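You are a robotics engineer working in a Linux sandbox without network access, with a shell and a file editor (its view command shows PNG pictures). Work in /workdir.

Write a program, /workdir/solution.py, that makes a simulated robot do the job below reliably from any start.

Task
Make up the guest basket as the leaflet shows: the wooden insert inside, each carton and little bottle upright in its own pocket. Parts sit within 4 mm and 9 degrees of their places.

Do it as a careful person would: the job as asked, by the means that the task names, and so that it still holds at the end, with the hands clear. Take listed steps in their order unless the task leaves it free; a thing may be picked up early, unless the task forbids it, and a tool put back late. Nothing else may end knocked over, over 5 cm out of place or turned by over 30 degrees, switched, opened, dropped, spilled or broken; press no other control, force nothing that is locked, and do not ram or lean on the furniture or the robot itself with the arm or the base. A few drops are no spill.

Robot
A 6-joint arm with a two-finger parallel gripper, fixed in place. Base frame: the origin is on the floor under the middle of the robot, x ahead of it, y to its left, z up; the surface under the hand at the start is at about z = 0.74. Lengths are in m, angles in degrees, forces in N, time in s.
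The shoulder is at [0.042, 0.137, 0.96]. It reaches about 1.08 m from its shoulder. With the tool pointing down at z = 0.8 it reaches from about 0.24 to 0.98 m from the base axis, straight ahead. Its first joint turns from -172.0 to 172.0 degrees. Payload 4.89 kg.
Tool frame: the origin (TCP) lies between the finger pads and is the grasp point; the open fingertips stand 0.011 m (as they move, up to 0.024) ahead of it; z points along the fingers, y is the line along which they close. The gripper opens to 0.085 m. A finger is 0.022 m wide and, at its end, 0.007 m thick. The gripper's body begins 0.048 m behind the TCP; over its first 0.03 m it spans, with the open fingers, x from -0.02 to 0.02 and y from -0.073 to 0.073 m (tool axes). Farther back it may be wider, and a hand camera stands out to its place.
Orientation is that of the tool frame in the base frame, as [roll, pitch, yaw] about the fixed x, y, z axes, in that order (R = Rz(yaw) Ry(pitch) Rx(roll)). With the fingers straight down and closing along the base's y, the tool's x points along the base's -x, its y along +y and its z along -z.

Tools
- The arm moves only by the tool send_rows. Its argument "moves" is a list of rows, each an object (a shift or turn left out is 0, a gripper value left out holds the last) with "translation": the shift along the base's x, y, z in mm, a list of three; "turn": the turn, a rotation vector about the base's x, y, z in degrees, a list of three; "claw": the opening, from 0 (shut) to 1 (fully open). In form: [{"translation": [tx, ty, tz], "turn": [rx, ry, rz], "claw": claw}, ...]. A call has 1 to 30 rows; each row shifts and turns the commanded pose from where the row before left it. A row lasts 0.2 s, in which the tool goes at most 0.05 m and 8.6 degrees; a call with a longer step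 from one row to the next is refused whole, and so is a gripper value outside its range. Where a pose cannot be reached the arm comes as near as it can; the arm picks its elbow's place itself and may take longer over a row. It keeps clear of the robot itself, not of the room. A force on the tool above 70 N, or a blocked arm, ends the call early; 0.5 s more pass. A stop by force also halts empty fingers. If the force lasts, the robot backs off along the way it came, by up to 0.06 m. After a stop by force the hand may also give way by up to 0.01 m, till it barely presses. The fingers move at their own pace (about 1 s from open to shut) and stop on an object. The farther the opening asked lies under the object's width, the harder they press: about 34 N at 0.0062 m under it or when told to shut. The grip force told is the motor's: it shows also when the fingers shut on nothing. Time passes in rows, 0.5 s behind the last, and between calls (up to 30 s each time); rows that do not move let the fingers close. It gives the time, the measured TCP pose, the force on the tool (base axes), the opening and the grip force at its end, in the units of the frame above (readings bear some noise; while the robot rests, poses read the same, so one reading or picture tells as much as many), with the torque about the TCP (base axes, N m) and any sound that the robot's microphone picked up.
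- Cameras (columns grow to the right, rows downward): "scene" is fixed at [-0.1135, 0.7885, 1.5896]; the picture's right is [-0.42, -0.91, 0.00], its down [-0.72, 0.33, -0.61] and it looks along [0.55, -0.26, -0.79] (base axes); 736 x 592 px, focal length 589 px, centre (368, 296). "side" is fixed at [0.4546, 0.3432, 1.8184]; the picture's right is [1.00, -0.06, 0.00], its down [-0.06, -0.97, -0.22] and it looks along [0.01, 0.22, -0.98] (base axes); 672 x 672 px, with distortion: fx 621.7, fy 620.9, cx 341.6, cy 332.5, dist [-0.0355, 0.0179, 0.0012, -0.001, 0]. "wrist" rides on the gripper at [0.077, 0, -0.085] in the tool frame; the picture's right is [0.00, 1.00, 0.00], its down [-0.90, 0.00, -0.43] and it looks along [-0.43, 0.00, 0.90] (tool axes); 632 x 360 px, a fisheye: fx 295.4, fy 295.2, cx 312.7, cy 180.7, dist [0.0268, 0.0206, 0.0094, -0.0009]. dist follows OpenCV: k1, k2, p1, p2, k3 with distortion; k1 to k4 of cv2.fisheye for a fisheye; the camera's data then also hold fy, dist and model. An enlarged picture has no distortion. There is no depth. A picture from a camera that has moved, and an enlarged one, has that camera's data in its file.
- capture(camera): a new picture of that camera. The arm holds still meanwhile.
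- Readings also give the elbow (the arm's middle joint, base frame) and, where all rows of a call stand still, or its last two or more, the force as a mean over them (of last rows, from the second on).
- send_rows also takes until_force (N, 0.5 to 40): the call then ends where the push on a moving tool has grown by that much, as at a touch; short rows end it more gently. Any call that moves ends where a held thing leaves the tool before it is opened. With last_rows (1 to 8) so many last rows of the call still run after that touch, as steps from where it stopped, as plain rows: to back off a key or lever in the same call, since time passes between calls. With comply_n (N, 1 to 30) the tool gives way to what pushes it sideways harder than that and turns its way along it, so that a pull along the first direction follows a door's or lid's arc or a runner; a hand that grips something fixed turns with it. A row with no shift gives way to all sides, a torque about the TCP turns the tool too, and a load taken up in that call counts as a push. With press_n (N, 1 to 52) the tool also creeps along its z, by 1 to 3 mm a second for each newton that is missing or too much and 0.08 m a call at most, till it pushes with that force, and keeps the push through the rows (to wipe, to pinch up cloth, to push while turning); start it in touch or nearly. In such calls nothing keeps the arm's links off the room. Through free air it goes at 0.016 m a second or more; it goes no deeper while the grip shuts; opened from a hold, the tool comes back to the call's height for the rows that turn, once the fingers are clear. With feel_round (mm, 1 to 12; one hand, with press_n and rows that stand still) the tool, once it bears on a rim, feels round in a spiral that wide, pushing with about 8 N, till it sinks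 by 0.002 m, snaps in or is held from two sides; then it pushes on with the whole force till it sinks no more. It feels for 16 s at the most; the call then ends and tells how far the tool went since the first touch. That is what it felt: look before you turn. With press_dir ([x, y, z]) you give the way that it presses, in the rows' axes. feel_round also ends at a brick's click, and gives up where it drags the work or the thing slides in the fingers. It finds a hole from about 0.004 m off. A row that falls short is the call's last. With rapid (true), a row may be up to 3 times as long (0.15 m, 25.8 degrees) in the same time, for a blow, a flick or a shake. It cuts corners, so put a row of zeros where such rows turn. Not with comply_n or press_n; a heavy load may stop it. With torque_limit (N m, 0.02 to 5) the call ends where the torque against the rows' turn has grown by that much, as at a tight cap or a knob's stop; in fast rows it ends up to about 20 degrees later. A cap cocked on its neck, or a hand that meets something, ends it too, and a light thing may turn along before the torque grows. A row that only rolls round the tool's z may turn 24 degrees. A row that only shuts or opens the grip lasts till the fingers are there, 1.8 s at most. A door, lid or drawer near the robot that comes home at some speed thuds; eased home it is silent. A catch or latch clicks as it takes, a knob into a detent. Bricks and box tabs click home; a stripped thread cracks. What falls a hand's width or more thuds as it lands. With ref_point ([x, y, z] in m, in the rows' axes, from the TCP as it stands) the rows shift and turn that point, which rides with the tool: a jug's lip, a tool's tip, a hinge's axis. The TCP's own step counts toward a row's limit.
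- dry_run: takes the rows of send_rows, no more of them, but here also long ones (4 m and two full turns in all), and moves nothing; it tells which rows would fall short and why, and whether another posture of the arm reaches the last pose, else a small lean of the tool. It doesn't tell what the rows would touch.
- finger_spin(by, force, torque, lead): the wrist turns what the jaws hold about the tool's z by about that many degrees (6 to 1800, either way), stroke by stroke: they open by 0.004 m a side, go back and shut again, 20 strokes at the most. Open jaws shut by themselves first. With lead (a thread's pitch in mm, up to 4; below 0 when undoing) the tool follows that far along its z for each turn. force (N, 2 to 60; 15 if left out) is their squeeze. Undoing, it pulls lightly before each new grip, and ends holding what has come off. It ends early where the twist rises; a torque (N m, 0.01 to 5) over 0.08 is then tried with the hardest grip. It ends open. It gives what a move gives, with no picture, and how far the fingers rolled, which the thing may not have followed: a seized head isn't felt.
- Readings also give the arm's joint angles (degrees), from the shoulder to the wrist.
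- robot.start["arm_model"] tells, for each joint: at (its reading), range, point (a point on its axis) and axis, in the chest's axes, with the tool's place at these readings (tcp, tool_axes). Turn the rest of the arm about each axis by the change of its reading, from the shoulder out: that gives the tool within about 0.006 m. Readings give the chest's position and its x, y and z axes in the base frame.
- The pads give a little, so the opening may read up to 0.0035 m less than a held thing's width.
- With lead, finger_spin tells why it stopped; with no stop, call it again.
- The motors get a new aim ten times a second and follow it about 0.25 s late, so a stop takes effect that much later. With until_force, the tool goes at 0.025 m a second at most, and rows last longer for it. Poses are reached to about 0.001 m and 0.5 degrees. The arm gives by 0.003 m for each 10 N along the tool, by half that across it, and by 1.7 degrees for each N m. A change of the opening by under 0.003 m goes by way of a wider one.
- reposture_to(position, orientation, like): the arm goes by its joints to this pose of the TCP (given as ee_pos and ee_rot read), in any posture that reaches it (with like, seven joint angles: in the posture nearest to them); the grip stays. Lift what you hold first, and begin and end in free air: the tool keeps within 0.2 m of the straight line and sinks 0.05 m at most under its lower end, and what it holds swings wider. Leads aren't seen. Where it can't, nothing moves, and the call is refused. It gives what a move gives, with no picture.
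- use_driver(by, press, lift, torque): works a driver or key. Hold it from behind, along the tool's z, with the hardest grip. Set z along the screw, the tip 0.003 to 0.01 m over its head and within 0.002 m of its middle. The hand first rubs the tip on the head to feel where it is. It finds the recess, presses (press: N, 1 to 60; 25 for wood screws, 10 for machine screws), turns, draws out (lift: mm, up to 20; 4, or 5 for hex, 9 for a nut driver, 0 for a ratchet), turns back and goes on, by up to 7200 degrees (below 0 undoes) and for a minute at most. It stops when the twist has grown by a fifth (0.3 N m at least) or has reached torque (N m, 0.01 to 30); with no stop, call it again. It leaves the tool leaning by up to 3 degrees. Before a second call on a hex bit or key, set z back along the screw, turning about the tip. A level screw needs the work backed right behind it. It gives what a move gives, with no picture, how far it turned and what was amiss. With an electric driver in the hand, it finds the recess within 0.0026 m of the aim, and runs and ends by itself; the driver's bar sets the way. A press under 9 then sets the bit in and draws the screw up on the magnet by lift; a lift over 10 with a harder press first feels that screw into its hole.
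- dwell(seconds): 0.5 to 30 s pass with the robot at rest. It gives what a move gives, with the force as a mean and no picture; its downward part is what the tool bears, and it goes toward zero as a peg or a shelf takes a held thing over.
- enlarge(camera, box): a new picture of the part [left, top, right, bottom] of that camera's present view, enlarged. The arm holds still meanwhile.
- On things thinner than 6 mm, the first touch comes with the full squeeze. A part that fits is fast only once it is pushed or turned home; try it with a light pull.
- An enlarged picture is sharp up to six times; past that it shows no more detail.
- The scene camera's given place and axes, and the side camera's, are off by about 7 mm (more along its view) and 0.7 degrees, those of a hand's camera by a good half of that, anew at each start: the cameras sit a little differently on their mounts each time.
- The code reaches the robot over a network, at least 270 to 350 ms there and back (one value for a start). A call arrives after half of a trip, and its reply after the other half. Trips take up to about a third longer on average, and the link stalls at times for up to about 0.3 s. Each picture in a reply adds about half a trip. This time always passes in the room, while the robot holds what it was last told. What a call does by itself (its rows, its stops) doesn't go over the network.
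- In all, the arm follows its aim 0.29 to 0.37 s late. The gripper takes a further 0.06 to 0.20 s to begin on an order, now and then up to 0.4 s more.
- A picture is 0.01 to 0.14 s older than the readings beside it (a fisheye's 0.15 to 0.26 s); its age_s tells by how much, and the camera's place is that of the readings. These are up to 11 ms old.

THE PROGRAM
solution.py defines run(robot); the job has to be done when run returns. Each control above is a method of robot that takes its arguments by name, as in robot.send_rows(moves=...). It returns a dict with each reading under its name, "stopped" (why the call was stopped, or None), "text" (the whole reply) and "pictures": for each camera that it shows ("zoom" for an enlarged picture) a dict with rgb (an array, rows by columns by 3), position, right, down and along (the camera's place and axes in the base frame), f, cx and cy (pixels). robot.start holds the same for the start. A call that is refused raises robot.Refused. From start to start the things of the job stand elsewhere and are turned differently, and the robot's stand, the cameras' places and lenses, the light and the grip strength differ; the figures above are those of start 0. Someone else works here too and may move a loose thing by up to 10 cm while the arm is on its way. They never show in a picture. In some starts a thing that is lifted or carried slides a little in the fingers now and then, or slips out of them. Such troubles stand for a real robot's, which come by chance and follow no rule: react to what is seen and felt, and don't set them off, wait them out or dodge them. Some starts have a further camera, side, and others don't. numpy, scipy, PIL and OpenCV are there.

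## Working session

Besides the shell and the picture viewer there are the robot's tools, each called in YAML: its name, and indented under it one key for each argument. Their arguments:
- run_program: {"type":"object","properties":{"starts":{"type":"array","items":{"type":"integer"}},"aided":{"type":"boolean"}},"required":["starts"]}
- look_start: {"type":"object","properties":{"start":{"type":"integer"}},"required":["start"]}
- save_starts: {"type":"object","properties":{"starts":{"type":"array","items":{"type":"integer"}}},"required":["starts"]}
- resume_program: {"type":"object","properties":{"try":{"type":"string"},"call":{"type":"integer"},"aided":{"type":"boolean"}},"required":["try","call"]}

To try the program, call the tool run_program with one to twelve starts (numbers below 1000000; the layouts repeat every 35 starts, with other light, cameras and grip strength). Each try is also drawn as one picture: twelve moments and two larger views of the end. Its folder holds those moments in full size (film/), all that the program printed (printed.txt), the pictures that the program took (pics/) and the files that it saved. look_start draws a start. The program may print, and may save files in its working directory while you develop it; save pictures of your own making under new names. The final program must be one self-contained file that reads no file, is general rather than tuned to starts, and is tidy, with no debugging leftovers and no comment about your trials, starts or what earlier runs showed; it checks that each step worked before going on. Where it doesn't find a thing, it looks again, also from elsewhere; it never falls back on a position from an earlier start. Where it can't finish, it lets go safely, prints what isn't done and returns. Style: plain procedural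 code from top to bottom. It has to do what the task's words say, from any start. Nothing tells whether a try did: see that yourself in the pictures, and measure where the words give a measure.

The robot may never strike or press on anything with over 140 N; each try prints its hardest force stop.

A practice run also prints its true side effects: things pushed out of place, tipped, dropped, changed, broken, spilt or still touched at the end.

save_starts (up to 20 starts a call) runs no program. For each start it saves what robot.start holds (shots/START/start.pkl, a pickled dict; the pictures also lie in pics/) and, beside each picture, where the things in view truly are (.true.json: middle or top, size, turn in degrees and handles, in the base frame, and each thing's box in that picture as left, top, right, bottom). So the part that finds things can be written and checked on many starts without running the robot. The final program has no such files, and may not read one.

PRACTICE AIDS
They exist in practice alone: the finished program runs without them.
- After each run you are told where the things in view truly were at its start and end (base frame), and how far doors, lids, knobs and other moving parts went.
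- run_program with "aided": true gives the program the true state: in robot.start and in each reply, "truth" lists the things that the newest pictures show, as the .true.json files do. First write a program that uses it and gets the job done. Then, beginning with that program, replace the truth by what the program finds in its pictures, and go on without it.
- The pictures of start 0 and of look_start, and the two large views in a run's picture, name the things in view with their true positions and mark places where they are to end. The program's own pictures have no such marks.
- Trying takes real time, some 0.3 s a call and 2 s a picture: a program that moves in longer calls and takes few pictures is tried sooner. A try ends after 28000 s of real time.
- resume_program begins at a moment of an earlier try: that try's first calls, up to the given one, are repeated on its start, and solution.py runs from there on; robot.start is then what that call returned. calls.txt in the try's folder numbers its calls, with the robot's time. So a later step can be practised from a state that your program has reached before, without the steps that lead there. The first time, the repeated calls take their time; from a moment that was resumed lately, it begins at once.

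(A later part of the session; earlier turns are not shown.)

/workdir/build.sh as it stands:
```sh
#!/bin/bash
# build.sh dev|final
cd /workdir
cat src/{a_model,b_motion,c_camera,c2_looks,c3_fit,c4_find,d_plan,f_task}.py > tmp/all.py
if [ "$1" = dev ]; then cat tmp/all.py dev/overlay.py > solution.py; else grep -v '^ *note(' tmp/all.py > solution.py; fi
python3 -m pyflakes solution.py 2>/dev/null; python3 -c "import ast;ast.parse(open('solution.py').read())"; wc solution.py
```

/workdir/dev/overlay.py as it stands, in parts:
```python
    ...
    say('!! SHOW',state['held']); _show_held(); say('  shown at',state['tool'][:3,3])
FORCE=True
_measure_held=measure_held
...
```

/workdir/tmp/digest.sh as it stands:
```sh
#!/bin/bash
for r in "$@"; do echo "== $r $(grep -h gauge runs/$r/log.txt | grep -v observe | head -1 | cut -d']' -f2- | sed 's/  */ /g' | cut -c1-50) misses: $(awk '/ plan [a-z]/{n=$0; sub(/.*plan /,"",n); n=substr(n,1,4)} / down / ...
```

```bash
cd /workdir; tmp/digest.sh $(ls runs | grep ^023) | grep -v SHOW; grep -h 'show_held' runs/023*/log.txt | sed 's/  */ /g' | cut -d']' -f2- | cut -c1-110
```

```text
== 023_start44  gauge [0.3 0.5 0.5] [0. 0.1 0. ] (0.5250506671515 misses: 
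[444.1 233 58] !! SLID dental kit [-2.7 -0.4 3. ]
[490.1 257 66] !! MOVED comb [50. 34. 0.] tilt 90 hand at [-49.3 31.3 52.2]
[490.1 259 66] take comb False opening 44.0
== 023_start45  gauge [-0.8 0.2 -0.2] [0.4 0.5 0. ] (0.3348090727 misses: show 
[ 45.3 17 14] !! MOVED insert [38. 41. 0.] tilt 0 hand at [-6.5 9.2 67.8]
[ 45.3 19 14] observe insert r 0.06 sh 0.83 change 2.8mm 7.5deg err [-41.1 -41.7 0. ] tilt 0.0/0 <<<<< <take #10
[ 45.3 19 14] take insert False opening 32.3
[ 54.6 24 16] observe insert r 0.87 sh 0.95 err [-0.7 -0.3 0. ] tilt 0.0/0 <search #13
== 023_start48  gauge [ 0.1 -0.5 0. ] [0. 0. 0.] (0.7468770871478 misses: comb 
[406.2 211 46] !! SLID shower cap [0.5 0.5 4.4]
== 023_start51  gauge [-0.3 2. 0.2] [0. 0.3 0. ] (0.9754626534030 misses: loti loti show 
[183.8 88 25] !! SLID conditioner [ 8.2 -0.2 8.7]
[285.2 144 36] !! DROPPED lotion [347.6 770.6 913.4]
[285.2 144 36] HEARD thud
[286.3 145 36] !! TRAVEL failed in look [ 293.2 624.1 1045.7]
[293.3 150 37] observe lotion r 0.79 sh 1.00 err [0.5 0.1 0.1] tilt 90.0/90 <search #71
[501.0 254 63] !! DROPPED shower cap [513.2 673.4 937.7]
[501.0 254 63] HEARD thud
[508.3 259 65] observe shower cap r 0.86 sh 1.00 err [-0.4 -0. -0.1] tilt 90.0/90 <search #125
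[534.8 269 67] !! DROPPED shower cap [411.6 665.2 910.4]
[534.8 269 67] HEARD thud
[544.3 274 69] observe shower cap r 0.95 sh 1.00 err [ 0.7 0.5 -0.1] tilt 90.0/90 <search #132
[594.9 295 74] !! SLID shower cap [ 3. -0.1 2.3]
[653.8 325 79] !! SLID dental kit [-3.1 -0.4 3.5]
[723.5 359 87] !! SLID comb [ 3.2 -0.5 2.3]
== 023_start57  gauge [ 0.2 -0. 0.2] [-0.1 0.2 0. ] (1.4280748143 misses: 
[527.9 264 69] !! SLID comb [-4.4 0.3 4. ]
[558.0 281 73] !! MOVED comb [ 0. 6. -1.] tilt 1 hand at [-18.2 -7.1 124.3]
== 023_start64  gauge [ 0.5 -0.5 0.2] [ 0.3 0.2 -0. ] (0.05197474 misses: 
[492.3 252 65] plan comb STOP [556.5 385. 747.9] cost 15.0 tilt 15 w 30.7 43.7 at [ 0. 21.4 161.4] back [ 0. 0. 30.]
 grip insert r 0.94 sh 0.94 (0.94) change 0.4mm 0.4deg err [-0.1 -1. 0.6] tilt 0.6/0 <show_held #14
 grip shampoo r 0.93 sh 0.60 (0.93) change 0.5mm 0.1deg err [-0.4 -0.4 -0.2] tilt 0.1/0 <show_held #32
 grip conditioner r 0.91 sh 0.62 (0.91) change 0.3mm 0.1deg err [-0.1 -0. -0.5] tilt 0.1/0 <show_held #46
 grip bath gel r 0.91 sh 0.64 (0.91) change 0.4mm 0.1deg err [-0.1 0.3 0.5] tilt 0.2/0 <show_held #60
 grip lotion r 0.83 sh 0.61 (0.83) change 0.2mm 0.0deg err [ 0.1 -0.7 -0.2] tilt 0.4/0 <show_held #74
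 grip soap r 0.89 sh 0.67 (0.86) change 1.2mm 1.8deg err [ 0.4 0.3 -0.5] tilt 1.9/2 <show_held #88
 grip shower cap r 0.96 sh 0.76 (0.96) change 0.3mm 0.4deg err [-0.2 -0. -0.2] tilt 0.7/1 <show_held #102
 grip dental kit r 0.91 sh 0.85 (0.91) change 0.1mm 0.3deg err [-0.6 0.3 -0.2] tilt 2.7/3 <show_held #116
 grip comb r 0.95 sh 0.84 (0.95) change 1.0mm 0.2deg err [0.1 0.4 0.3] tilt 3.2/3 <show_held #134
 grip insert r 0.84 sh 0.89 (0.84) change 0.8mm 0.3deg err [-0.4 0.1 -0.4] tilt 0.4/0 <show_held #21
 grip shampoo r 0.92 sh 0.61 (0.92) change 0.5mm 0.1deg err [-0.6 -0.1 -0. ] tilt 0.5/1 <show_held #39
 grip conditioner r 0.93 sh 0.61 (0.93) change 0.4mm 0.0deg err [0.6 0.2 0. ] tilt 0.1/0 <show_held #53
 grip bath gel r 0.85 sh 0.66 (0.85) change 0.4mm 0.1deg err [-0.4 0.7 -0.8] tilt 0.4/0 <show_held #67
 grip lotion r 0.80 sh 0.62 (0.80) change 0.3mm 0.1deg err [-0.4 -0.1 0.1] tilt 0.4/0 <show_held #81
 grip soap r 0.90 sh 0.71 (0.90) change 0.5mm 0.2deg err [-0.4 0.5 -0.3] tilt 0.2/1 <show_held #95
 grip shower cap r 0.97 sh 0.75 (0.97) change 0.5mm 0.6deg err [ 0.2 0.1 -0.7] tilt 0.8/1 <show_held #109
 grip dental kit r 0.91 sh 0.78 (0.91) change 0.4mm 0.1deg err [ 0.3 -0.2 -0.6] tilt 0.3/0 <show_held #127
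 grip comb r 0.94 sh 0.80 (0.94) change 0.3mm 0.3deg err [0.6 0.1 0.1] tilt 3.4/3 <show_held #141
 grip insert r 0.92 sh 0.87 (0.92) change 0.2mm 0.2deg err [ 0.3 0.1 -0. ] tilt 0.1/0 <show_held #14
 grip shampoo r 0.90 sh 0.65 (0.90) change 0.3mm 0.0deg err [-0.4 -0.2 0.5] tilt 0.3/0 <show_held #32
 grip conditioner r 0.93 sh 0.59 (0.93) change 0.3mm 0.1deg err [ 0.1 -0.3 0.3] tilt 0.1/0 <show_held #46
 grip bath gel r 0.76 sh 0.64 (0.76) change 0.3mm 0.0deg err [ 0.3 0.2 -0.1] tilt 0.2/0 <show_held #60
 grip lotion r 0.77 sh 0.65 (0.73) change 2.1mm 1.9deg err [-0. -0.2 -0.1] tilt 1.9/2 <show_held #74
 grip soap r 0.92 sh 0.57 (0.92) change 0.2mm 0.1deg err [-0.3 0.2 0.2] tilt 0.4/0 <show_held #88
 grip shower cap r 0.95 sh 0.74 (0.95) change 0.4mm 0.4deg err [-0.3 0.2 0.2] tilt 0.2/0 <show_held #102
 grip dental kit r 0.97 sh 0.78 (0.97) change 0.2mm 0.1deg err [-0.3 -0.3 -0. ] tilt 0.2/0 <show_held #116
 grip comb r 0.88 sh 0.72 (0.88) change 0.1mm 0.1deg err [-0.2 -0. 0.7] tilt 3.4/3 <show_held #130
 grip shampoo r 0.91 sh 0.61 (0.91) change 0.2mm 0.0deg err [0.2 0. 0.3] tilt 0.3/0 <show_held #28
 grip conditioner r 0.93 sh 0.64 (0.93) change 0.2mm 0.1deg err [ 0.2 0.1 -0.5] tilt 0.2/0 <show_held #42
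 grip bath gel r 0.86 sh 0.66 (0.85) change 0.5mm 0.5deg err [-0.5 0.3 0.3] tilt 0.5/1 <show_held #56
 grip lotion r 0.88 sh 0.66 (0.88) change 0.1mm 0.0deg err [0.1 0.2 0.3] tilt 3.1/2 <show_held #79
 grip lotion r 0.86 sh 0.62 (0.86) change 0.3mm 0.1deg err [-0.1 -0.7 0.8] tilt 52.3/53 <show_held #94
 grip soap r 0.91 sh 0.73 (0.91) change 0.2mm 0.1deg err [ 0.2 0.4 -0.7] tilt 0.2/0 <show_held #108
 grip shower cap r 0.96 sh 0.81 (0.96) change 0.5mm 0.7deg err [ 0.3 0. -0. ] tilt 0.6/1 <show_held #122
 grip shower cap r 0.96 sh 0.75 (0.96) change 0.5mm 0.1deg err [0.1 0.2 0.2] tilt 0.5/1 <show_held #140
 grip dental kit r 0.96 sh 0.85 (0.96) change 0.2mm 0.2deg err [0.4 0.6 0.1] tilt 3.3/3 <show_held #158
 grip comb r 0.93 sh 0.82 (0.80) change 4.4mm 0.5deg err [ 0.2 -0.1 0. ] tilt 3.3/3 <show_held #172
 grip insert r 0.93 sh 0.94 (0.93) change 0.3mm 0.4deg err [-0.2 0.4 -0.2] tilt 0.3/0 <show_held #14
 grip shampoo r 0.93 sh 0.64 (0.93) change 0.2mm 0.1deg err [-0.5 -0.1 0.1] tilt 0.5/1 <show_held #32
 grip conditioner r 0.90 sh 0.60 (0.90) change 0.2mm 0.0deg err [-0.1 -0.4 -0.3] tilt 0.2/0 <show_held #46
 grip bath gel r 0.91 sh 0.62 (0.91) change 0.4mm 0.0deg err [0. 0.3 0.5] tilt 0.1/0 <show_held #60
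 grip lotion r 0.88 sh 0.66 (0.88) change 0.2mm 0.1deg err [-0.4 -0.3 -0. ] tilt 0.3/0 <show_held #74
 grip soap r 0.90 sh 0.69 (0.90) change 0.6mm 0.3deg err [-0.1 -0.2 -1. ] tilt 8.6/9 <show_held #88
 grip shower cap r 0.92 sh 0.80 (0.92) change 0.4mm 0.3deg err [ 0.5 0.2 -0.2] tilt 0.7/1 <show_held #102
 grip dental kit r 0.89 sh 0.86 (0.89) change 0.3mm 0.1deg err [ 0.6 -0.4 -0.3] tilt 0.3/0 <show_held #116
 grip comb r 0.89 sh 0.85 (0.89) change 0.1mm 0.1deg err [ 0.2 0.3 -0.3] tilt 5.1/5 <show_held #130
 grip insert r 0.94 sh 0.91 (0.94) change 0.6mm 0.2deg err [ 0.3 -0.1 -0.3] tilt 0.2/0 <show_held #14
 grip shampoo r 0.90 sh 0.67 (0.90) change 0.3mm 0.0deg err [ 0.1 -0.4 0.4] tilt 0.1/0 <show_held #32
 grip conditioner r 0.90 sh 0.61 (0.90) change 0.2mm 0.1deg err [ 0.4 -0.1 0.4] tilt 0.6/1 <show_held #46
 grip bath gel r 0.88 sh 0.66 (0.88) change 0.3mm 0.0deg err [-0.1 -0.4 -0.4] tilt 0.2/0 <show_held #60
 grip lotion r 0.81 sh 0.64 (0.81) change 0.2mm 0.1deg err [0.2 0. 0. ] tilt 0.2/0 <show_held #74
 grip soap r 0.93 sh 0.60 (0.93) change 0.1mm 0.3deg err [-0.2 -0.4 -0.8] tilt 0.2/0 <show_held #88
 grip shower cap r 0.91 sh 0.78 (0.91) change 0.2mm 0.2deg err [ 0.5 0.5 -0.6] tilt 0.4/1 <show_held #102
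 grip dental kit r 0.95 sh 0.84 (0.95) change 0.3mm 0.3deg err [-0.1 0.4 -0.1] tilt 0.2/0 <show_held #116
 grip comb r 0.88 sh 0.78 (0.88) change 0.3mm 0.2deg err [-0.4 -0.3 -0.4] tilt 3.7/4 <show_held #140
```

```bash
cd /workdir && sed -i 's/^FORCE=True/FORCE=False/' dev/overlay.py && ./build.sh dev && mkdir -p old/v6 && cp src/* old/v6/
```

```text
 1828 11190 88243 solution.py
```

run_program:
  starts: [65,67,68,70,80,86,87,89,90,96,101,103]
  aided: true

```text
start 65: the program ran to its end; ended at 456 s after 232 calls; force stops 0; side effects: none; picture: runs/024_start65/film.png
truly, at the start (base frame, m): guest basket middle [0.542, 0.545, 0.784], turned -44.0 degrees; wooden insert middle [0.386, 0.717, 0.773], turned -43.0 degrees; guest soap carton middle [0.427, 0.274, 0.766], turned -47.0 degrees; shower cap carton middle [0.79, 0.512, 0.776], turned 151.0 degrees; dental kit carton middle [0.694, 0.261, 0.748], turned 41.0 degrees; comb carton middle [0.76, 0.359, 0.748], turned 74.0 degrees; guest shampoo miniature middle [0.421, 0.904, 0.767], turned 137.0 degrees; guest conditioner miniature middle [0.217, 0.632, 0.767], turned 25.0 degrees; guest bath gel miniature middle [0.473, 0.405, 0.767], turned 140.0 degrees; guest lotion miniature middle [0.304, 0.451, 0.767], turned 178.0 degrees
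truly, at the end (base frame, m): guest basket middle [0.541, 0.545, 0.784], turned -44.0 degrees; wooden insert middle [0.541, 0.545, 0.778], turned -45.0 degrees; guest soap carton middle [0.521, 0.583, 0.775], turned -44.0 degrees; shower cap carton middle [0.579, 0.525, 0.785], turned 135.0 degrees; dental kit carton middle [0.558, 0.595, 0.845], turned -45.0 degrees; comb carton middle [0.588, 0.565, 0.845], turned -45.0 degrees; guest shampoo miniature middle [0.491, 0.561, 0.776], turned 139.0 degrees; guest conditioner miniature middle [0.496, 0.522, 0.776], turned 25.0 degrees; guest bath gel miniature middle [0.519, 0.501, 0.776], turned 79.0 degrees; guest lotion miniature middle [0.558, 0.495, 0.776], turned 118.0 degrees; leaflet middle [0.687, 0.802, 0.873], turned -36.0 degrees
The guest basket is made up.

start 67: the program ran to its end; ended at 517 s after 256 calls; force stops 0; side effects: none; picture: runs/024_start67/film.png
truly, at the start (base frame, m): guest basket middle [0.502, 0.593, 0.784], turned -48.0 degrees; wooden insert middle [0.218, 0.766, 0.773], turned 134.0 degrees; guest soap carton middle [0.354, 0.511, 0.766], turned 77.0 degrees; shower cap carton middle [0.82, 0.427, 0.776], turned 104.0 degrees; dental kit carton middle [0.588, 0.27, 0.748], turned 38.0 degrees; comb carton middle [0.677, 0.39, 0.748], turned 39.0 degrees; guest shampoo miniature middle [0.402, 0.367, 0.767], turned -83.0 degrees; guest conditioner miniature middle [0.223, 0.591, 0.767], turned 35.0 degrees; guest bath gel miniature middle [0.38, 0.459, 0.767], turned 120.0 degrees; guest lotion miniature middle [0.015, 0.74, 0.767], turned -21.0 degrees
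truly, at the end (base frame, m): guest basket middle [0.503, 0.593, 0.784], turned -48.0 degrees; wooden insert middle [0.503, 0.594, 0.778], turned -49.0 degrees; guest soap carton middle [0.485, 0.632, 0.775], turned 132.0 degrees; shower cap carton middle [0.539, 0.571, 0.785], turned -49.0 degrees; dental kit carton middle [0.524, 0.643, 0.845], turned -48.0 degrees; comb carton middle [0.552, 0.611, 0.845], turned -49.0 degrees; guest shampoo miniature middle [0.454, 0.613, 0.776], turned -40.0 degrees; guest conditioner miniature middle [0.457, 0.575, 0.776], turned 39.0 degrees; guest bath gel miniature middle [0.477, 0.551, 0.776], turned 147.0 degrees; guest lotion miniature middle [0.517, 0.542, 0.776], turned -115.0 degrees; leaflet middle [0.696, 0.766, 0.873], turned -45.0 degrees
The guest basket is made up.

start 68: the program ran to its end; ended at 576 s after 287 calls; force stops 0; side effects: none; picture: runs/024_start68/film.png
truly, at the start (base frame, m): guest basket middle [0.573, 0.56, 0.784], turned -41.0 degrees; wooden insert middle [0.377, 0.955, 0.773], turned -143.0 degrees; guest soap carton middle [0.908, 0.322, 0.766], turned 113.0 degrees; shower cap carton middle [0.703, 0.685, 0.776], turned -117.0 degrees; dental kit carton middle [0.642, 0.274, 0.748], turned 31.0 degrees; comb carton middle [0.747, 0.371, 0.748], turned 71.0 degrees; guest shampoo miniature middle [0.336, 0.579, 0.767], turned -128.0 degrees; guest conditioner miniature middle [0.38, 0.643, 0.767], turned 47.0 degrees; guest bath gel miniature middle [0.158, 0.72, 0.767], turned 172.0 degrees; guest lotion miniature middle [0.282, 0.546, 0.767], turned -52.0 degrees
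truly, at the end (base frame, m): guest basket middle [0.573, 0.56, 0.784], turned -41.0 degrees; wooden insert middle [0.573, 0.56, 0.778], turned -41.0 degrees; guest soap carton middle [0.55, 0.596, 0.775], turned 139.0 degrees; shower cap carton middle [0.613, 0.543, 0.785], turned 139.0 degrees; dental kit carton middle [0.587, 0.611, 0.845], turned -41.0 degrees; comb carton middle [0.62, 0.583, 0.845], turned -41.0 degrees; guest shampoo miniature middle [0.522, 0.574, 0.776], turned 164.0 degrees; guest conditioner miniature middle [0.53, 0.534, 0.776], turned 62.0 degrees; guest bath gel miniature middle [0.553, 0.513, 0.776], turned 60.0 degrees; guest lotion miniature middle [0.593, 0.511, 0.776], turned -120.0 degrees
The guest basket is made up.

start 70: the program ran to its end; ended at 632 s after 309 calls; force stops 0; side effects: none; picture: runs/024_start70/film.png
truly, at the start (base frame, m): guest basket middle [0.331, 0.509, 0.784], turned 42.0 degrees; wooden insert middle [0.551, 0.697, 0.773], turned 168.0 degrees; guest soap carton middle [0.795, 0.534, 0.766], turned -25.0 degrees; shower cap carton middle [0.801, 0.309, 0.776], turned 144.0 degrees; dental kit carton middle [0.566, 0.417, 0.748], turned 28.0 degrees; comb carton middle [0.671, 0.501, 0.748], turned 16.0 degrees; guest shampoo miniature middle [0.312, 0.728, 0.767], turned 72.0 degrees; guest conditioner miniature middle [0.38, 0.761, 0.767], turned 102.0 degrees; guest bath gel miniature middle [0.177, 0.841, 0.767], turned -32.0 degrees; guest lotion miniature middle [0.218, 0.881, 0.767], turned -39.0 degrees
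truly, at the end (base frame, m): guest basket middle [0.331, 0.51, 0.784], turned 42.0 degrees; wooden insert middle [0.332, 0.509, 0.778], turned 42.0 degrees; guest soap carton middle [0.294, 0.49, 0.775], turned 42.0 degrees; shower cap carton middle [0.355, 0.545, 0.785], turned 43.0 degrees; dental kit carton middle [0.284, 0.53, 0.845], turned -138.0 degrees; comb carton middle [0.314, 0.559, 0.845], turned -138.0 degrees; guest shampoo miniature middle [0.313, 0.459, 0.776], turned 79.0 degrees; guest conditioner miniature middle [0.352, 0.463, 0.776], turned 84.0 degrees; guest bath gel miniature middle [0.376, 0.484, 0.776], turned -89.0 degrees; guest lotion miniature middle [0.384, 0.524, 0.776], turned -41.0 degrees
The guest basket is made up.

start 80: the program ran to its end; ended at 489 s after 245 calls; force stops 0; side effects: none; picture: runs/024_start80/film.png
truly, at the start (base frame, m): guest basket middle [0.397, 0.441, 0.784], turned -139.0 degrees; wooden insert middle [0.307, 0.694, 0.773], turned 32.0 degrees; guest soap carton middle [0.536, 0.556, 0.766], turned 42.0 degrees; shower cap carton middle [0.574, 0.495, 0.776], turned -68.0 degrees; dental kit carton middle [0.535, 0.254, 0.748], turned 45.0 degrees; comb carton middle [0.67, 0.325, 0.748], turned 61.0 degrees; guest shampoo miniature middle [0.259, 0.548, 0.767], turned -49.0 degrees; guest conditioner miniature middle [0.053, 0.698, 0.767], turned 113.0 degrees; guest bath gel miniature middle [0.253, 0.868, 0.767], turned 31.0 degrees; guest lotion miniature middle [0.197, 0.581, 0.767], turned 157.0 degrees
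truly, at the end (base frame, m): guest basket middle [0.397, 0.441, 0.784], turned -139.0 degrees; wooden insert middle [0.397, 0.441, 0.778], turned 40.0 degrees; guest soap carton middle [0.358, 0.424, 0.775], turned 40.0 degrees; shower cap carton middle [0.42, 0.477, 0.785], turned -140.0 degrees; dental kit carton middle [0.348, 0.464, 0.845], turned -140.0 degrees; comb carton middle [0.381, 0.49, 0.845], turned -140.0 degrees; guest shampoo miniature middle [0.377, 0.392, 0.776], turned -54.0 degrees; guest conditioner miniature middle [0.415, 0.393, 0.776], turned 60.0 degrees; guest bath gel miniature middle [0.441, 0.415, 0.776], turned 6.0 degrees; guest lotion miniature middle [0.448, 0.453, 0.776], turned 145.0 degrees
The guest basket is made up.

start 86: the program ran to its end; ended at 531 s after 290 calls; force stops 0; side effects: none; picture: runs/024_start86/film.png
truly, at the start (base frame, m): guest basket middle [0.609, 0.583, 0.784], turned 43.0 degrees; wooden insert middle [0.433, 0.863, 0.773], turned 31.0 degrees; guest soap carton middle [0.793, 0.448, 0.766], turned -121.0 degrees; shower cap carton middle [0.886, 0.445, 0.776], turned 70.0 degrees; dental kit carton middle [0.646, 0.288, 0.748], turned 71.0 degrees; comb carton middle [0.739, 0.384, 0.748], turned 41.0 degrees; guest shampoo miniature middle [0.32, 0.727, 0.767], turned -137.0 degrees; guest conditioner miniature middle [0.228, 0.858, 0.767], turned 159.0 degrees; guest bath gel miniature middle [0.412, 0.596, 0.767], turned -102.0 degrees; guest lotion miniature middle [0.451, 0.648, 0.767], turned 65.0 degrees
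truly, at the end (base frame, m): guest basket middle [0.609, 0.583, 0.784], turned 44.0 degrees; wooden insert middle [0.609, 0.582, 0.778], turned 45.0 degrees; guest soap carton middle [0.571, 0.561, 0.775], turned -136.0 degrees; shower cap carton middle [0.629, 0.619, 0.785], turned 44.0 degrees; dental kit carton middle [0.558, 0.599, 0.845], turned -133.0 degrees; comb carton middle [0.589, 0.63, 0.845], turned 45.0 degrees; guest shampoo miniature middle [0.591, 0.531, 0.776], turned -143.0 degrees; guest conditioner miniature middle [0.631, 0.537, 0.776], turned 122.0 degrees; guest bath gel miniature middle [0.654, 0.559, 0.776], turned -95.0 degrees; guest lotion miniature middle [0.659, 0.597, 0.776], turned 71.0 degrees
The guest basket is made up.

start 87: the program ran to its end; ended at 554 s after 273 calls; force stops 0; side effects: none; picture: runs/024_start87/film.png
truly, at the start (base frame, m): guest basket middle [0.551, 0.542, 0.784], turned -45.0 degrees; wooden insert middle [0.128, 0.782, 0.773], turned 60.0 degrees; guest soap carton middle [0.604, 0.726, 0.766], turned -71.0 degrees; shower cap carton middle [0.829, 0.476, 0.776], turned 36.0 degrees; dental kit carton middle [0.614, 0.255, 0.748], turned 72.0 degrees; comb carton middle [0.719, 0.34, 0.748], turned 41.0 degrees; guest shampoo miniature middle [0.442, 0.679, 0.767], turned -64.0 degrees; guest conditioner miniature middle [0.377, 0.775, 0.767], turned -29.0 degrees; guest bath gel miniature middle [0.461, 0.379, 0.767], turned 55.0 degrees; guest lotion miniature middle [0.321, 0.61, 0.767], turned 53.0 degrees
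truly, at the end (base frame, m): guest basket middle [0.551, 0.542, 0.784], turned -45.0 degrees; wooden insert middle [0.55, 0.541, 0.778], turned -46.0 degrees; guest soap carton middle [0.53, 0.579, 0.775], turned -45.0 degrees; shower cap carton middle [0.586, 0.52, 0.785], turned -46.0 degrees; dental kit carton middle [0.568, 0.59, 0.845], turned -46.0 degrees; comb carton middle [0.598, 0.561, 0.845], turned -46.0 degrees; guest shampoo miniature middle [0.5, 0.558, 0.776], turned -70.0 degrees; guest conditioner miniature middle [0.505, 0.519, 0.776], turned -32.0 degrees; guest bath gel miniature middle [0.527, 0.496, 0.776], turned -19.0 degrees; guest lotion miniature middle [0.566, 0.491, 0.776], turned -8.0 degrees
The guest basket is made up.

start 89: the program ran to its end; ended at 508 s after 260 calls; force stops 0; side effects: none; picture: runs/024_start89/film.png
truly, at the start (base frame, m): guest basket middle [0.355, 0.539, 0.784], turned -135.0 degrees; wooden insert middle [0.161, 0.866, 0.773], turned 80.0 degrees; guest soap carton middle [0.818, 0.599, 0.766], turned 26.0 degrees; shower cap carton middle [0.498, 0.346, 0.776], turned -148.0 degrees; dental kit carton middle [0.55, 0.401, 0.748], turned 49.0 degrees; comb carton middle [0.69, 0.491, 0.748], turned 29.0 degrees; guest shampoo miniature middle [0.435, 0.726, 0.767], turned 23.0 degrees; guest conditioner miniature middle [0.182, 0.623, 0.767], turned -175.0 degrees; guest bath gel miniature middle [0.239, 0.704, 0.767], turned -132.0 degrees; guest lotion miniature middle [0.108, 0.528, 0.767], turned 118.0 degrees
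truly, at the end (base frame, m): guest basket middle [0.355, 0.539, 0.784], turned -136.0 degrees; wooden insert middle [0.355, 0.538, 0.778], turned 44.0 degrees; guest soap carton middle [0.318, 0.519, 0.775], turned -136.0 degrees; shower cap carton middle [0.377, 0.576, 0.785], turned -136.0 degrees; dental kit carton middle [0.306, 0.557, 0.845], turned -136.0 degrees; comb carton middle [0.336, 0.587, 0.845], turned -136.0 degrees; guest shampoo miniature middle [0.339, 0.488, 0.776], turned 20.0 degrees; guest conditioner miniature middle [0.378, 0.493, 0.776], turned 144.0 degrees; guest bath gel miniature middle [0.4, 0.514, 0.776], turned -159.0 degrees; guest lotion miniature middle [0.406, 0.553, 0.776], turned 125.0 degrees
The guest basket is made up.

start 90: the program ran to its end; ended at 480 s after 244 calls; force stops 0; side effects: none; picture: runs/024_start90/film.png
truly, at the start (base frame, m): guest basket middle [0.306, 0.471, 0.784], turned 128.0 degrees; wooden insert middle [0.369, 0.783, 0.773], turned 114.0 degrees; guest soap carton middle [0.739, 0.545, 0.766], turned 24.0 degrees; shower cap carton middle [0.427, 0.268, 0.776], turned -124.0 degrees; dental kit carton middle [0.537, 0.318, 0.748], turned 48.0 degrees; comb carton middle [0.682, 0.448, 0.748], turned 42.0 degrees; guest shampoo miniature middle [0.195, 0.749, 0.767], turned 71.0 degrees; guest conditioner miniature middle [0.145, 0.587, 0.767], turned 58.0 degrees; guest bath gel miniature middle [0.424, 0.338, 0.767], turned 38.0 degrees; guest lotion miniature middle [0.157, 0.831, 0.767], turned 60.0 degrees
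truly, at the end (base frame, m): guest basket middle [0.307, 0.471, 0.784], turned 128.0 degrees; wooden insert middle [0.306, 0.472, 0.778], turned -53.0 degrees; guest soap carton middle [0.291, 0.512, 0.775], turned 127.0 degrees; shower cap carton middle [0.341, 0.448, 0.785], turned -53.0 degrees; dental kit carton middle [0.331, 0.519, 0.845], turned -53.0 degrees; comb carton middle [0.356, 0.485, 0.845], turned -53.0 degrees; guest shampoo miniature middle [0.259, 0.494, 0.776], turned 83.0 degrees; guest conditioner miniature middle [0.259, 0.455, 0.776], turned 51.0 degrees; guest bath gel miniature middle [0.277, 0.431, 0.776], turned 75.0 degrees; guest lotion miniature middle [0.315, 0.42, 0.776], turned -31.0 degrees
The guest basket is made up.

start 96: the program ran to its end; ended at 509 s after 272 calls; force stops 0; side effects: none; picture: runs/024_start96/film.png
truly, at the start (base frame, m): guest basket middle [0.4, 0.378, 0.784], turned -134.0 degrees; wooden insert middle [0.424, 0.787, 0.773], turned -59.0 degrees; guest soap carton middle [0.464, 0.611, 0.766], turned 72.0 degrees; shower cap carton middle [0.607, 0.553, 0.776], turned 49.0 degrees; dental kit carton middle [0.66, 0.286, 0.748], turned 48.0 degrees; comb carton middle [0.737, 0.365, 0.748], turned 19.0 degrees; guest shampoo miniature middle [0.172, 0.542, 0.767], turned 8.0 degrees; guest conditioner miniature middle [0.302, 0.648, 0.767], turned 71.0 degrees; guest bath gel miniature middle [0.536, 0.464, 0.767], turned 169.0 degrees; guest lotion miniature middle [0.172, 0.635, 0.767], turned 179.0 degrees
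truly, at the end (base frame, m): guest basket middle [0.4, 0.378, 0.784], turned -134.0 degrees; wooden insert middle [0.401, 0.378, 0.778], turned -135.0 degrees; guest soap carton middle [0.439, 0.399, 0.775], turned 45.0 degrees; shower cap carton middle [0.38, 0.34, 0.785], turned 45.0 degrees; dental kit carton middle [0.45, 0.36, 0.845], turned 45.0 degrees; comb carton middle [0.421, 0.33, 0.845], turned -135.0 degrees; guest shampoo miniature middle [0.417, 0.428, 0.776], turned -39.0 degrees; guest conditioner miniature middle [0.378, 0.422, 0.776], turned 42.0 degrees; guest bath gel miniature middle [0.356, 0.399, 0.776], turned 172.0 degrees; guest lotion miniature middle [0.35, 0.361, 0.776], turned 174.0 degrees
The guest basket is made up.

start 101: the program ran to its end; ended at 538 s after 267 calls; force stops 0; side effects: none; picture: runs/024_start101/film.png
truly, at the start (base frame, m): guest basket middle [0.679, 0.325, 0.784], turned -45.0 degrees; wooden insert middle [0.556, 0.516, 0.773], turned -44.0 degrees; guest soap carton middle [0.874, 0.214, 0.766], turned -48.0 degrees; shower cap carton middle [0.757, 0.444, 0.776], turned 129.0 degrees; dental kit carton middle [0.786, 0.05, 0.748], turned 56.0 degrees; comb carton middle [0.839, 0.131, 0.748], turned 55.0 degrees; guest shampoo miniature middle [0.498, 0.686, 0.767], turned -56.0 degrees; guest conditioner miniature middle [0.426, 0.391, 0.767], turned 92.0 degrees; guest bath gel miniature middle [0.617, 0.158, 0.767], turned -88.0 degrees; guest lotion miniature middle [0.442, 0.626, 0.767], turned -26.0 degrees
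truly, at the end (base frame, m): guest basket middle [0.679, 0.325, 0.784], turned -45.0 degrees; wooden insert middle [0.68, 0.325, 0.778], turned -46.0 degrees; guest soap carton middle [0.659, 0.364, 0.775], turned -46.0 degrees; shower cap carton middle [0.717, 0.303, 0.785], turned 134.0 degrees; dental kit carton middle [0.698, 0.375, 0.845], turned -46.0 degrees; comb carton middle [0.728, 0.344, 0.845], turned -46.0 degrees; guest shampoo miniature middle [0.629, 0.343, 0.776], turned -138.0 degrees; guest conditioner miniature middle [0.634, 0.303, 0.776], turned 121.0 degrees; guest bath gel miniature middle [0.656, 0.28, 0.776], turned -111.0 degrees; guest lotion miniature middle [0.695, 0.275, 0.776], turned -78.0 degrees; leaflet middle [0.88, 0.563, 0.873], turned -44.0 degrees
The guest basket is made up.

start 103: the program ran to its end; ended at 605 s after 304 calls; force stops 0; side effects: none; picture: runs/024_start103/film.png
truly, at the start (base frame, m): guest basket middle [0.573, 0.56, 0.784], turned -41.0 degrees; wooden insert middle [0.378, 0.955, 0.773], turned -143.0 degrees; guest soap carton middle [0.908, 0.321, 0.766], turned 113.0 degrees; shower cap carton middle [0.703, 0.685, 0.776], turned -117.0 degrees; dental kit carton middle [0.642, 0.273, 0.748], turned 31.0 degrees; comb carton middle [0.747, 0.37, 0.748], turned 71.0 degrees; guest shampoo miniature middle [0.336, 0.579, 0.767], turned -128.0 degrees; guest conditioner miniature middle [0.38, 0.642, 0.767], turned 47.0 degrees; guest bath gel miniature middle [0.158, 0.72, 0.767], turned 172.0 degrees; guest lotion miniature middle [0.282, 0.546, 0.767], turned -52.0 degrees
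truly, at the end (base frame, m): guest basket middle [0.575, 0.558, 0.784], turned -42.0 degrees; wooden insert middle [0.577, 0.556, 0.778], turned -44.0 degrees; guest soap carton middle [0.556, 0.593, 0.775], turned 136.0 degrees; shower cap carton middle [0.615, 0.537, 0.785], turned 136.0 degrees; dental kit carton middle [0.595, 0.606, 0.845], turned -44.0 degrees; comb carton middle [0.625, 0.577, 0.845], turned -42.0 degrees; guest shampoo miniature middle [0.527, 0.572, 0.776], turned 165.0 degrees; guest conditioner miniature middle [0.533, 0.533, 0.776], turned 56.0 degrees; guest bath gel miniature middle [0.556, 0.511, 0.776], turned 58.0 degrees; guest lotion miniature middle [0.595, 0.506, 0.776], turned -115.0 degrees
The guest basket is made up.
```

```bash
cd /workdir; tmp/digest.sh $(ls runs | grep ^024)
```

```text
== 024_start101  gauge [ 0.6 -0.5 0.1] [-0.2 0.2 0. ] (0.733574798 misses: 
[301.4 152 39] !! SHOW soap
[426.2 215 58] plan comb STOP [775.9 175.1 747.9] cost 16.5 tilt 0 w 30.7 43.7 at [ 0. 17.6 169.7] back [ 0. 0. 30.]
== 024_start103  gauge [-0.2 0.4 0.3] [0.4 0. 0. ] (0.762354121063 misses: soap 
[ 70.7 30 17] !! SHOW insert
[242.2 120 33] !! SLID bath gel [-0.1 -0.2 2.5]
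[292.7 148 44] plan soap STOP [727.7 303.3 740. ] cost 5.4 tilt 15 w 53.7 66.7 at [ 0. -2.9 52.8] back [ 0. 0. 30.]
[369.6 184 49] !! SHOW soap
[387.3 192 51] !! SLID soap [-1.3 -0.2 3.9]
[387.3 194 51] grip soap r 0.72 sh 0.70 (0.65) change 2.8mm 0.9deg err [-0.7 0.6 0.8] tilt 1.0/7 <<<<< <measure_held #88
[397.6 201 52] grip soap r 0.75 sh 0.80 (0.72) change 7.7mm 7.8deg err [-2.9 3.4 -6.1] tilt 8.1/7 <<<<< <measure_held #90
[403.0 203 53] !! MOVED basket [ 2. -2. 0.] tilt 0 hand at [-13.6 26.9 77. ]
[403.0 203 53] !! MOVED insert [ 4. -4. 0.] tilt 0 hand at [-13.6 26.9 83. ]
[403.0 203 53] !! MOVED shampoo [ 5. -1. 0.] tilt 0 hand at [38.4 13.9 85. ]
[403.0 203 53] !! MOVED conditioner [ 3. -2. 0.] tilt 0 hand at [29.4 51.9 85. ]
[403.0 203 53] !! MOVED bath gel [ 3. -2. 0.] tilt 0 hand at [ 6.4 73.9 85. ]
[403.0 203 53] !! MOVED lotion [ 3. -4. 0.] tilt 0 hand at [-32.6 76.9 85. ]
[405.0 206 53] grip soap r 0.73 sh 0.80 (0.73) change 0.1mm 0.0deg err [-2.5 2.5 -6.4] tilt 0.5/16 <<<<< <measure_held #92
[520.9 262 66] !! SLID dental kit [-2.6 0.1 5.6]
== 024_start65  gauge [0.9 0.1 0.9] [-0.2 0.1 0. ] (0.33799508127 misses: 
== 024_start67  gauge [0. 1.1 0.4] [0. 0.3 0. ] (0.57822504014740 misses: 
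[319.5 162 43] observe comb r 0.50 sh 1.00 change 0.5mm 0.0deg err [-0.3 0.1 -0.1] tilt 90.0/90 <notice_changes #72
[409.4 205 57] plan comb STOP [591.5 406.9 747.9] cost 15.6 tilt 0 w 30.7 43.7 at [ 0. 17.6 169.7] back [ 0. 0. 30.]
== 024_start68  gauge [0.3 0.4 0.6] [-0.2 0.1 -0. ] (0.2928186464 misses: 
[ 56.8 23 14] !! DROPPED insert [502.6 801.9 938.5]
[ 56.8 23 14] HEARD thud
[ 63.6 28 16] observe insert r 0.84 sh 1.00 err [0.1 0.5 0. ] tilt 0.0/0 <search #13
[292.5 150 44] plan soap STOP [727.6 303.6 740. ] cost 5.4 tilt 15 w 53.7 66.7 at [-0. 2.9 52.8] back [ 0. 0. 30.]
[363.8 183 49] !! SLID soap [-1.3 0.2 2.7]
[458.4 230 59] !! DROPPED dental kit [614. 514.4 999.9]
[465.4 235 63] observe dental kit r 0.83 sh 0.98 err [ 0. 0.3 -0.7] tilt 62.8/63 <search #104
[544.2 268 72] !! SLID comb [-1.5 -0.4 4.1]
== 024_start70  gauge [ 0.6 -0.6 0.4] [-0.6 0.3 0. ] (0.882852613 misses: 
[202.6 98 27] !! DROPPED bath gel [176.9 841.9 830.4]
[202.6 98 27] !! MOVED bath gel [ -6. -20. -15.] tilt 90 hand at [-0.1 0.9 63.4]
[202.6 98 27] take bath gel False opening 0.2
[203.7 99 27] !! TRAVEL failed in look [ 97.6 809.6 1075.4]
[210.9 104 28] observe bath gel r 0.90 sh 1.00 err [-0.6 -0.9 0.1] tilt 90.0/90 <search #47
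[210.9 104 34] plan bath gel STOP [237.2 728.9 740. ] cost 8.1 tilt 45 w 23.6 36.6 at [ 0. 16.4 42.4] back [ 0. 0. 30.]
[415.4 206 49] !! DROPPED shower cap [634.4 457.7 935. ]
[422.7 211 52] observe shower cap r 0.90 sh 1.00 err [ 0.5 0.5 -0.1] tilt 74.4/75 <search #94
[422.7 211 59] plan shower cap STOP [507.2 698.9 740. ] cost 7.2 tilt 44 w 53.7 66.7 at [ 0. 5.7 45.7] back [ 0. 0. 30.]
== 024_start80  gauge [-0.1 0.3 0.3] [ 0.4 -0.1 -0. ] (0.16085534 misses: 
[256.0 129 30] !! SHOW lotion
== 024_start86  gauge [-0.6 0.5 0. ] [0.4 0.2 0. ] (0.78365368961 misses: dent dent dent dent 
[ 54.9 23 14] !! DROPPED insert [467.8 835.2 915.9]
[ 61.1 28 15] observe insert r 0.88 sh 1.00 err [ 0.4 -0. 0. ] tilt 0.0/0 <search #13
[391.0 206 48] !! SLID dental kit [-54.4 3.2 34.9]
== 024_start87  gauge [-0.2 -0.2 0.6] [0.1 0.3 0. ] (1.1123994708 misses: 
[ 68.6 30 13] !! SHOW insert
[431.7 216 53] plan comb STOP [558.1 338.2 747.9] cost 15.6 tilt 0 w 30.7 43.7 at [ 0. 17.6 169.7] back [ 0. 0. 30.]
[495.4 243 58] !! MOVED comb [20. 88. 0.] tilt 90 hand at [ 77. -50.2 48. ]
[495.4 245 59] take comb False opening 43.9
== 024_start89  gauge [0.8 0.8 0.6] [0. 0.2 0. ] (0.7345918251575 misses: 
[257.8 137 37] plan soap STOP [558.4 615. 740. ] cost 13.4 tilt 60 w 54.7 67.7 at [-0. 9.8 47.5] back [ 0. 0. 30.]
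== 024_start90  gauge [-0.1 0.4 0.3] [0.4 0.1 0. ] (0.93714714287 misses: 
[299.7 152 38] !! SHOW soap
== 024_start96  gauge [ 0.1 -0.9 0.1] [-0.5 0.2 0. ] (0.340574961 misses: 
[108.7 53 18] !! DROPPED shampoo [261. 516.3 901.6]
[116.3 58 20] observe shampoo r 0.85 sh 1.00 err [-0.5 0.5 0.1] tilt 90.0/90 <search #27
[116.3 58 25] plan shampoo STOP [211.8 506.9 752.1] cost 10.1 tilt 15 w 23.6 36.6 at [-6. 22.4 46. ] back [ 0. 0. 30.]
[477.2 252 60] !! SLID comb [ 1.4 -0.2 2.3]
```

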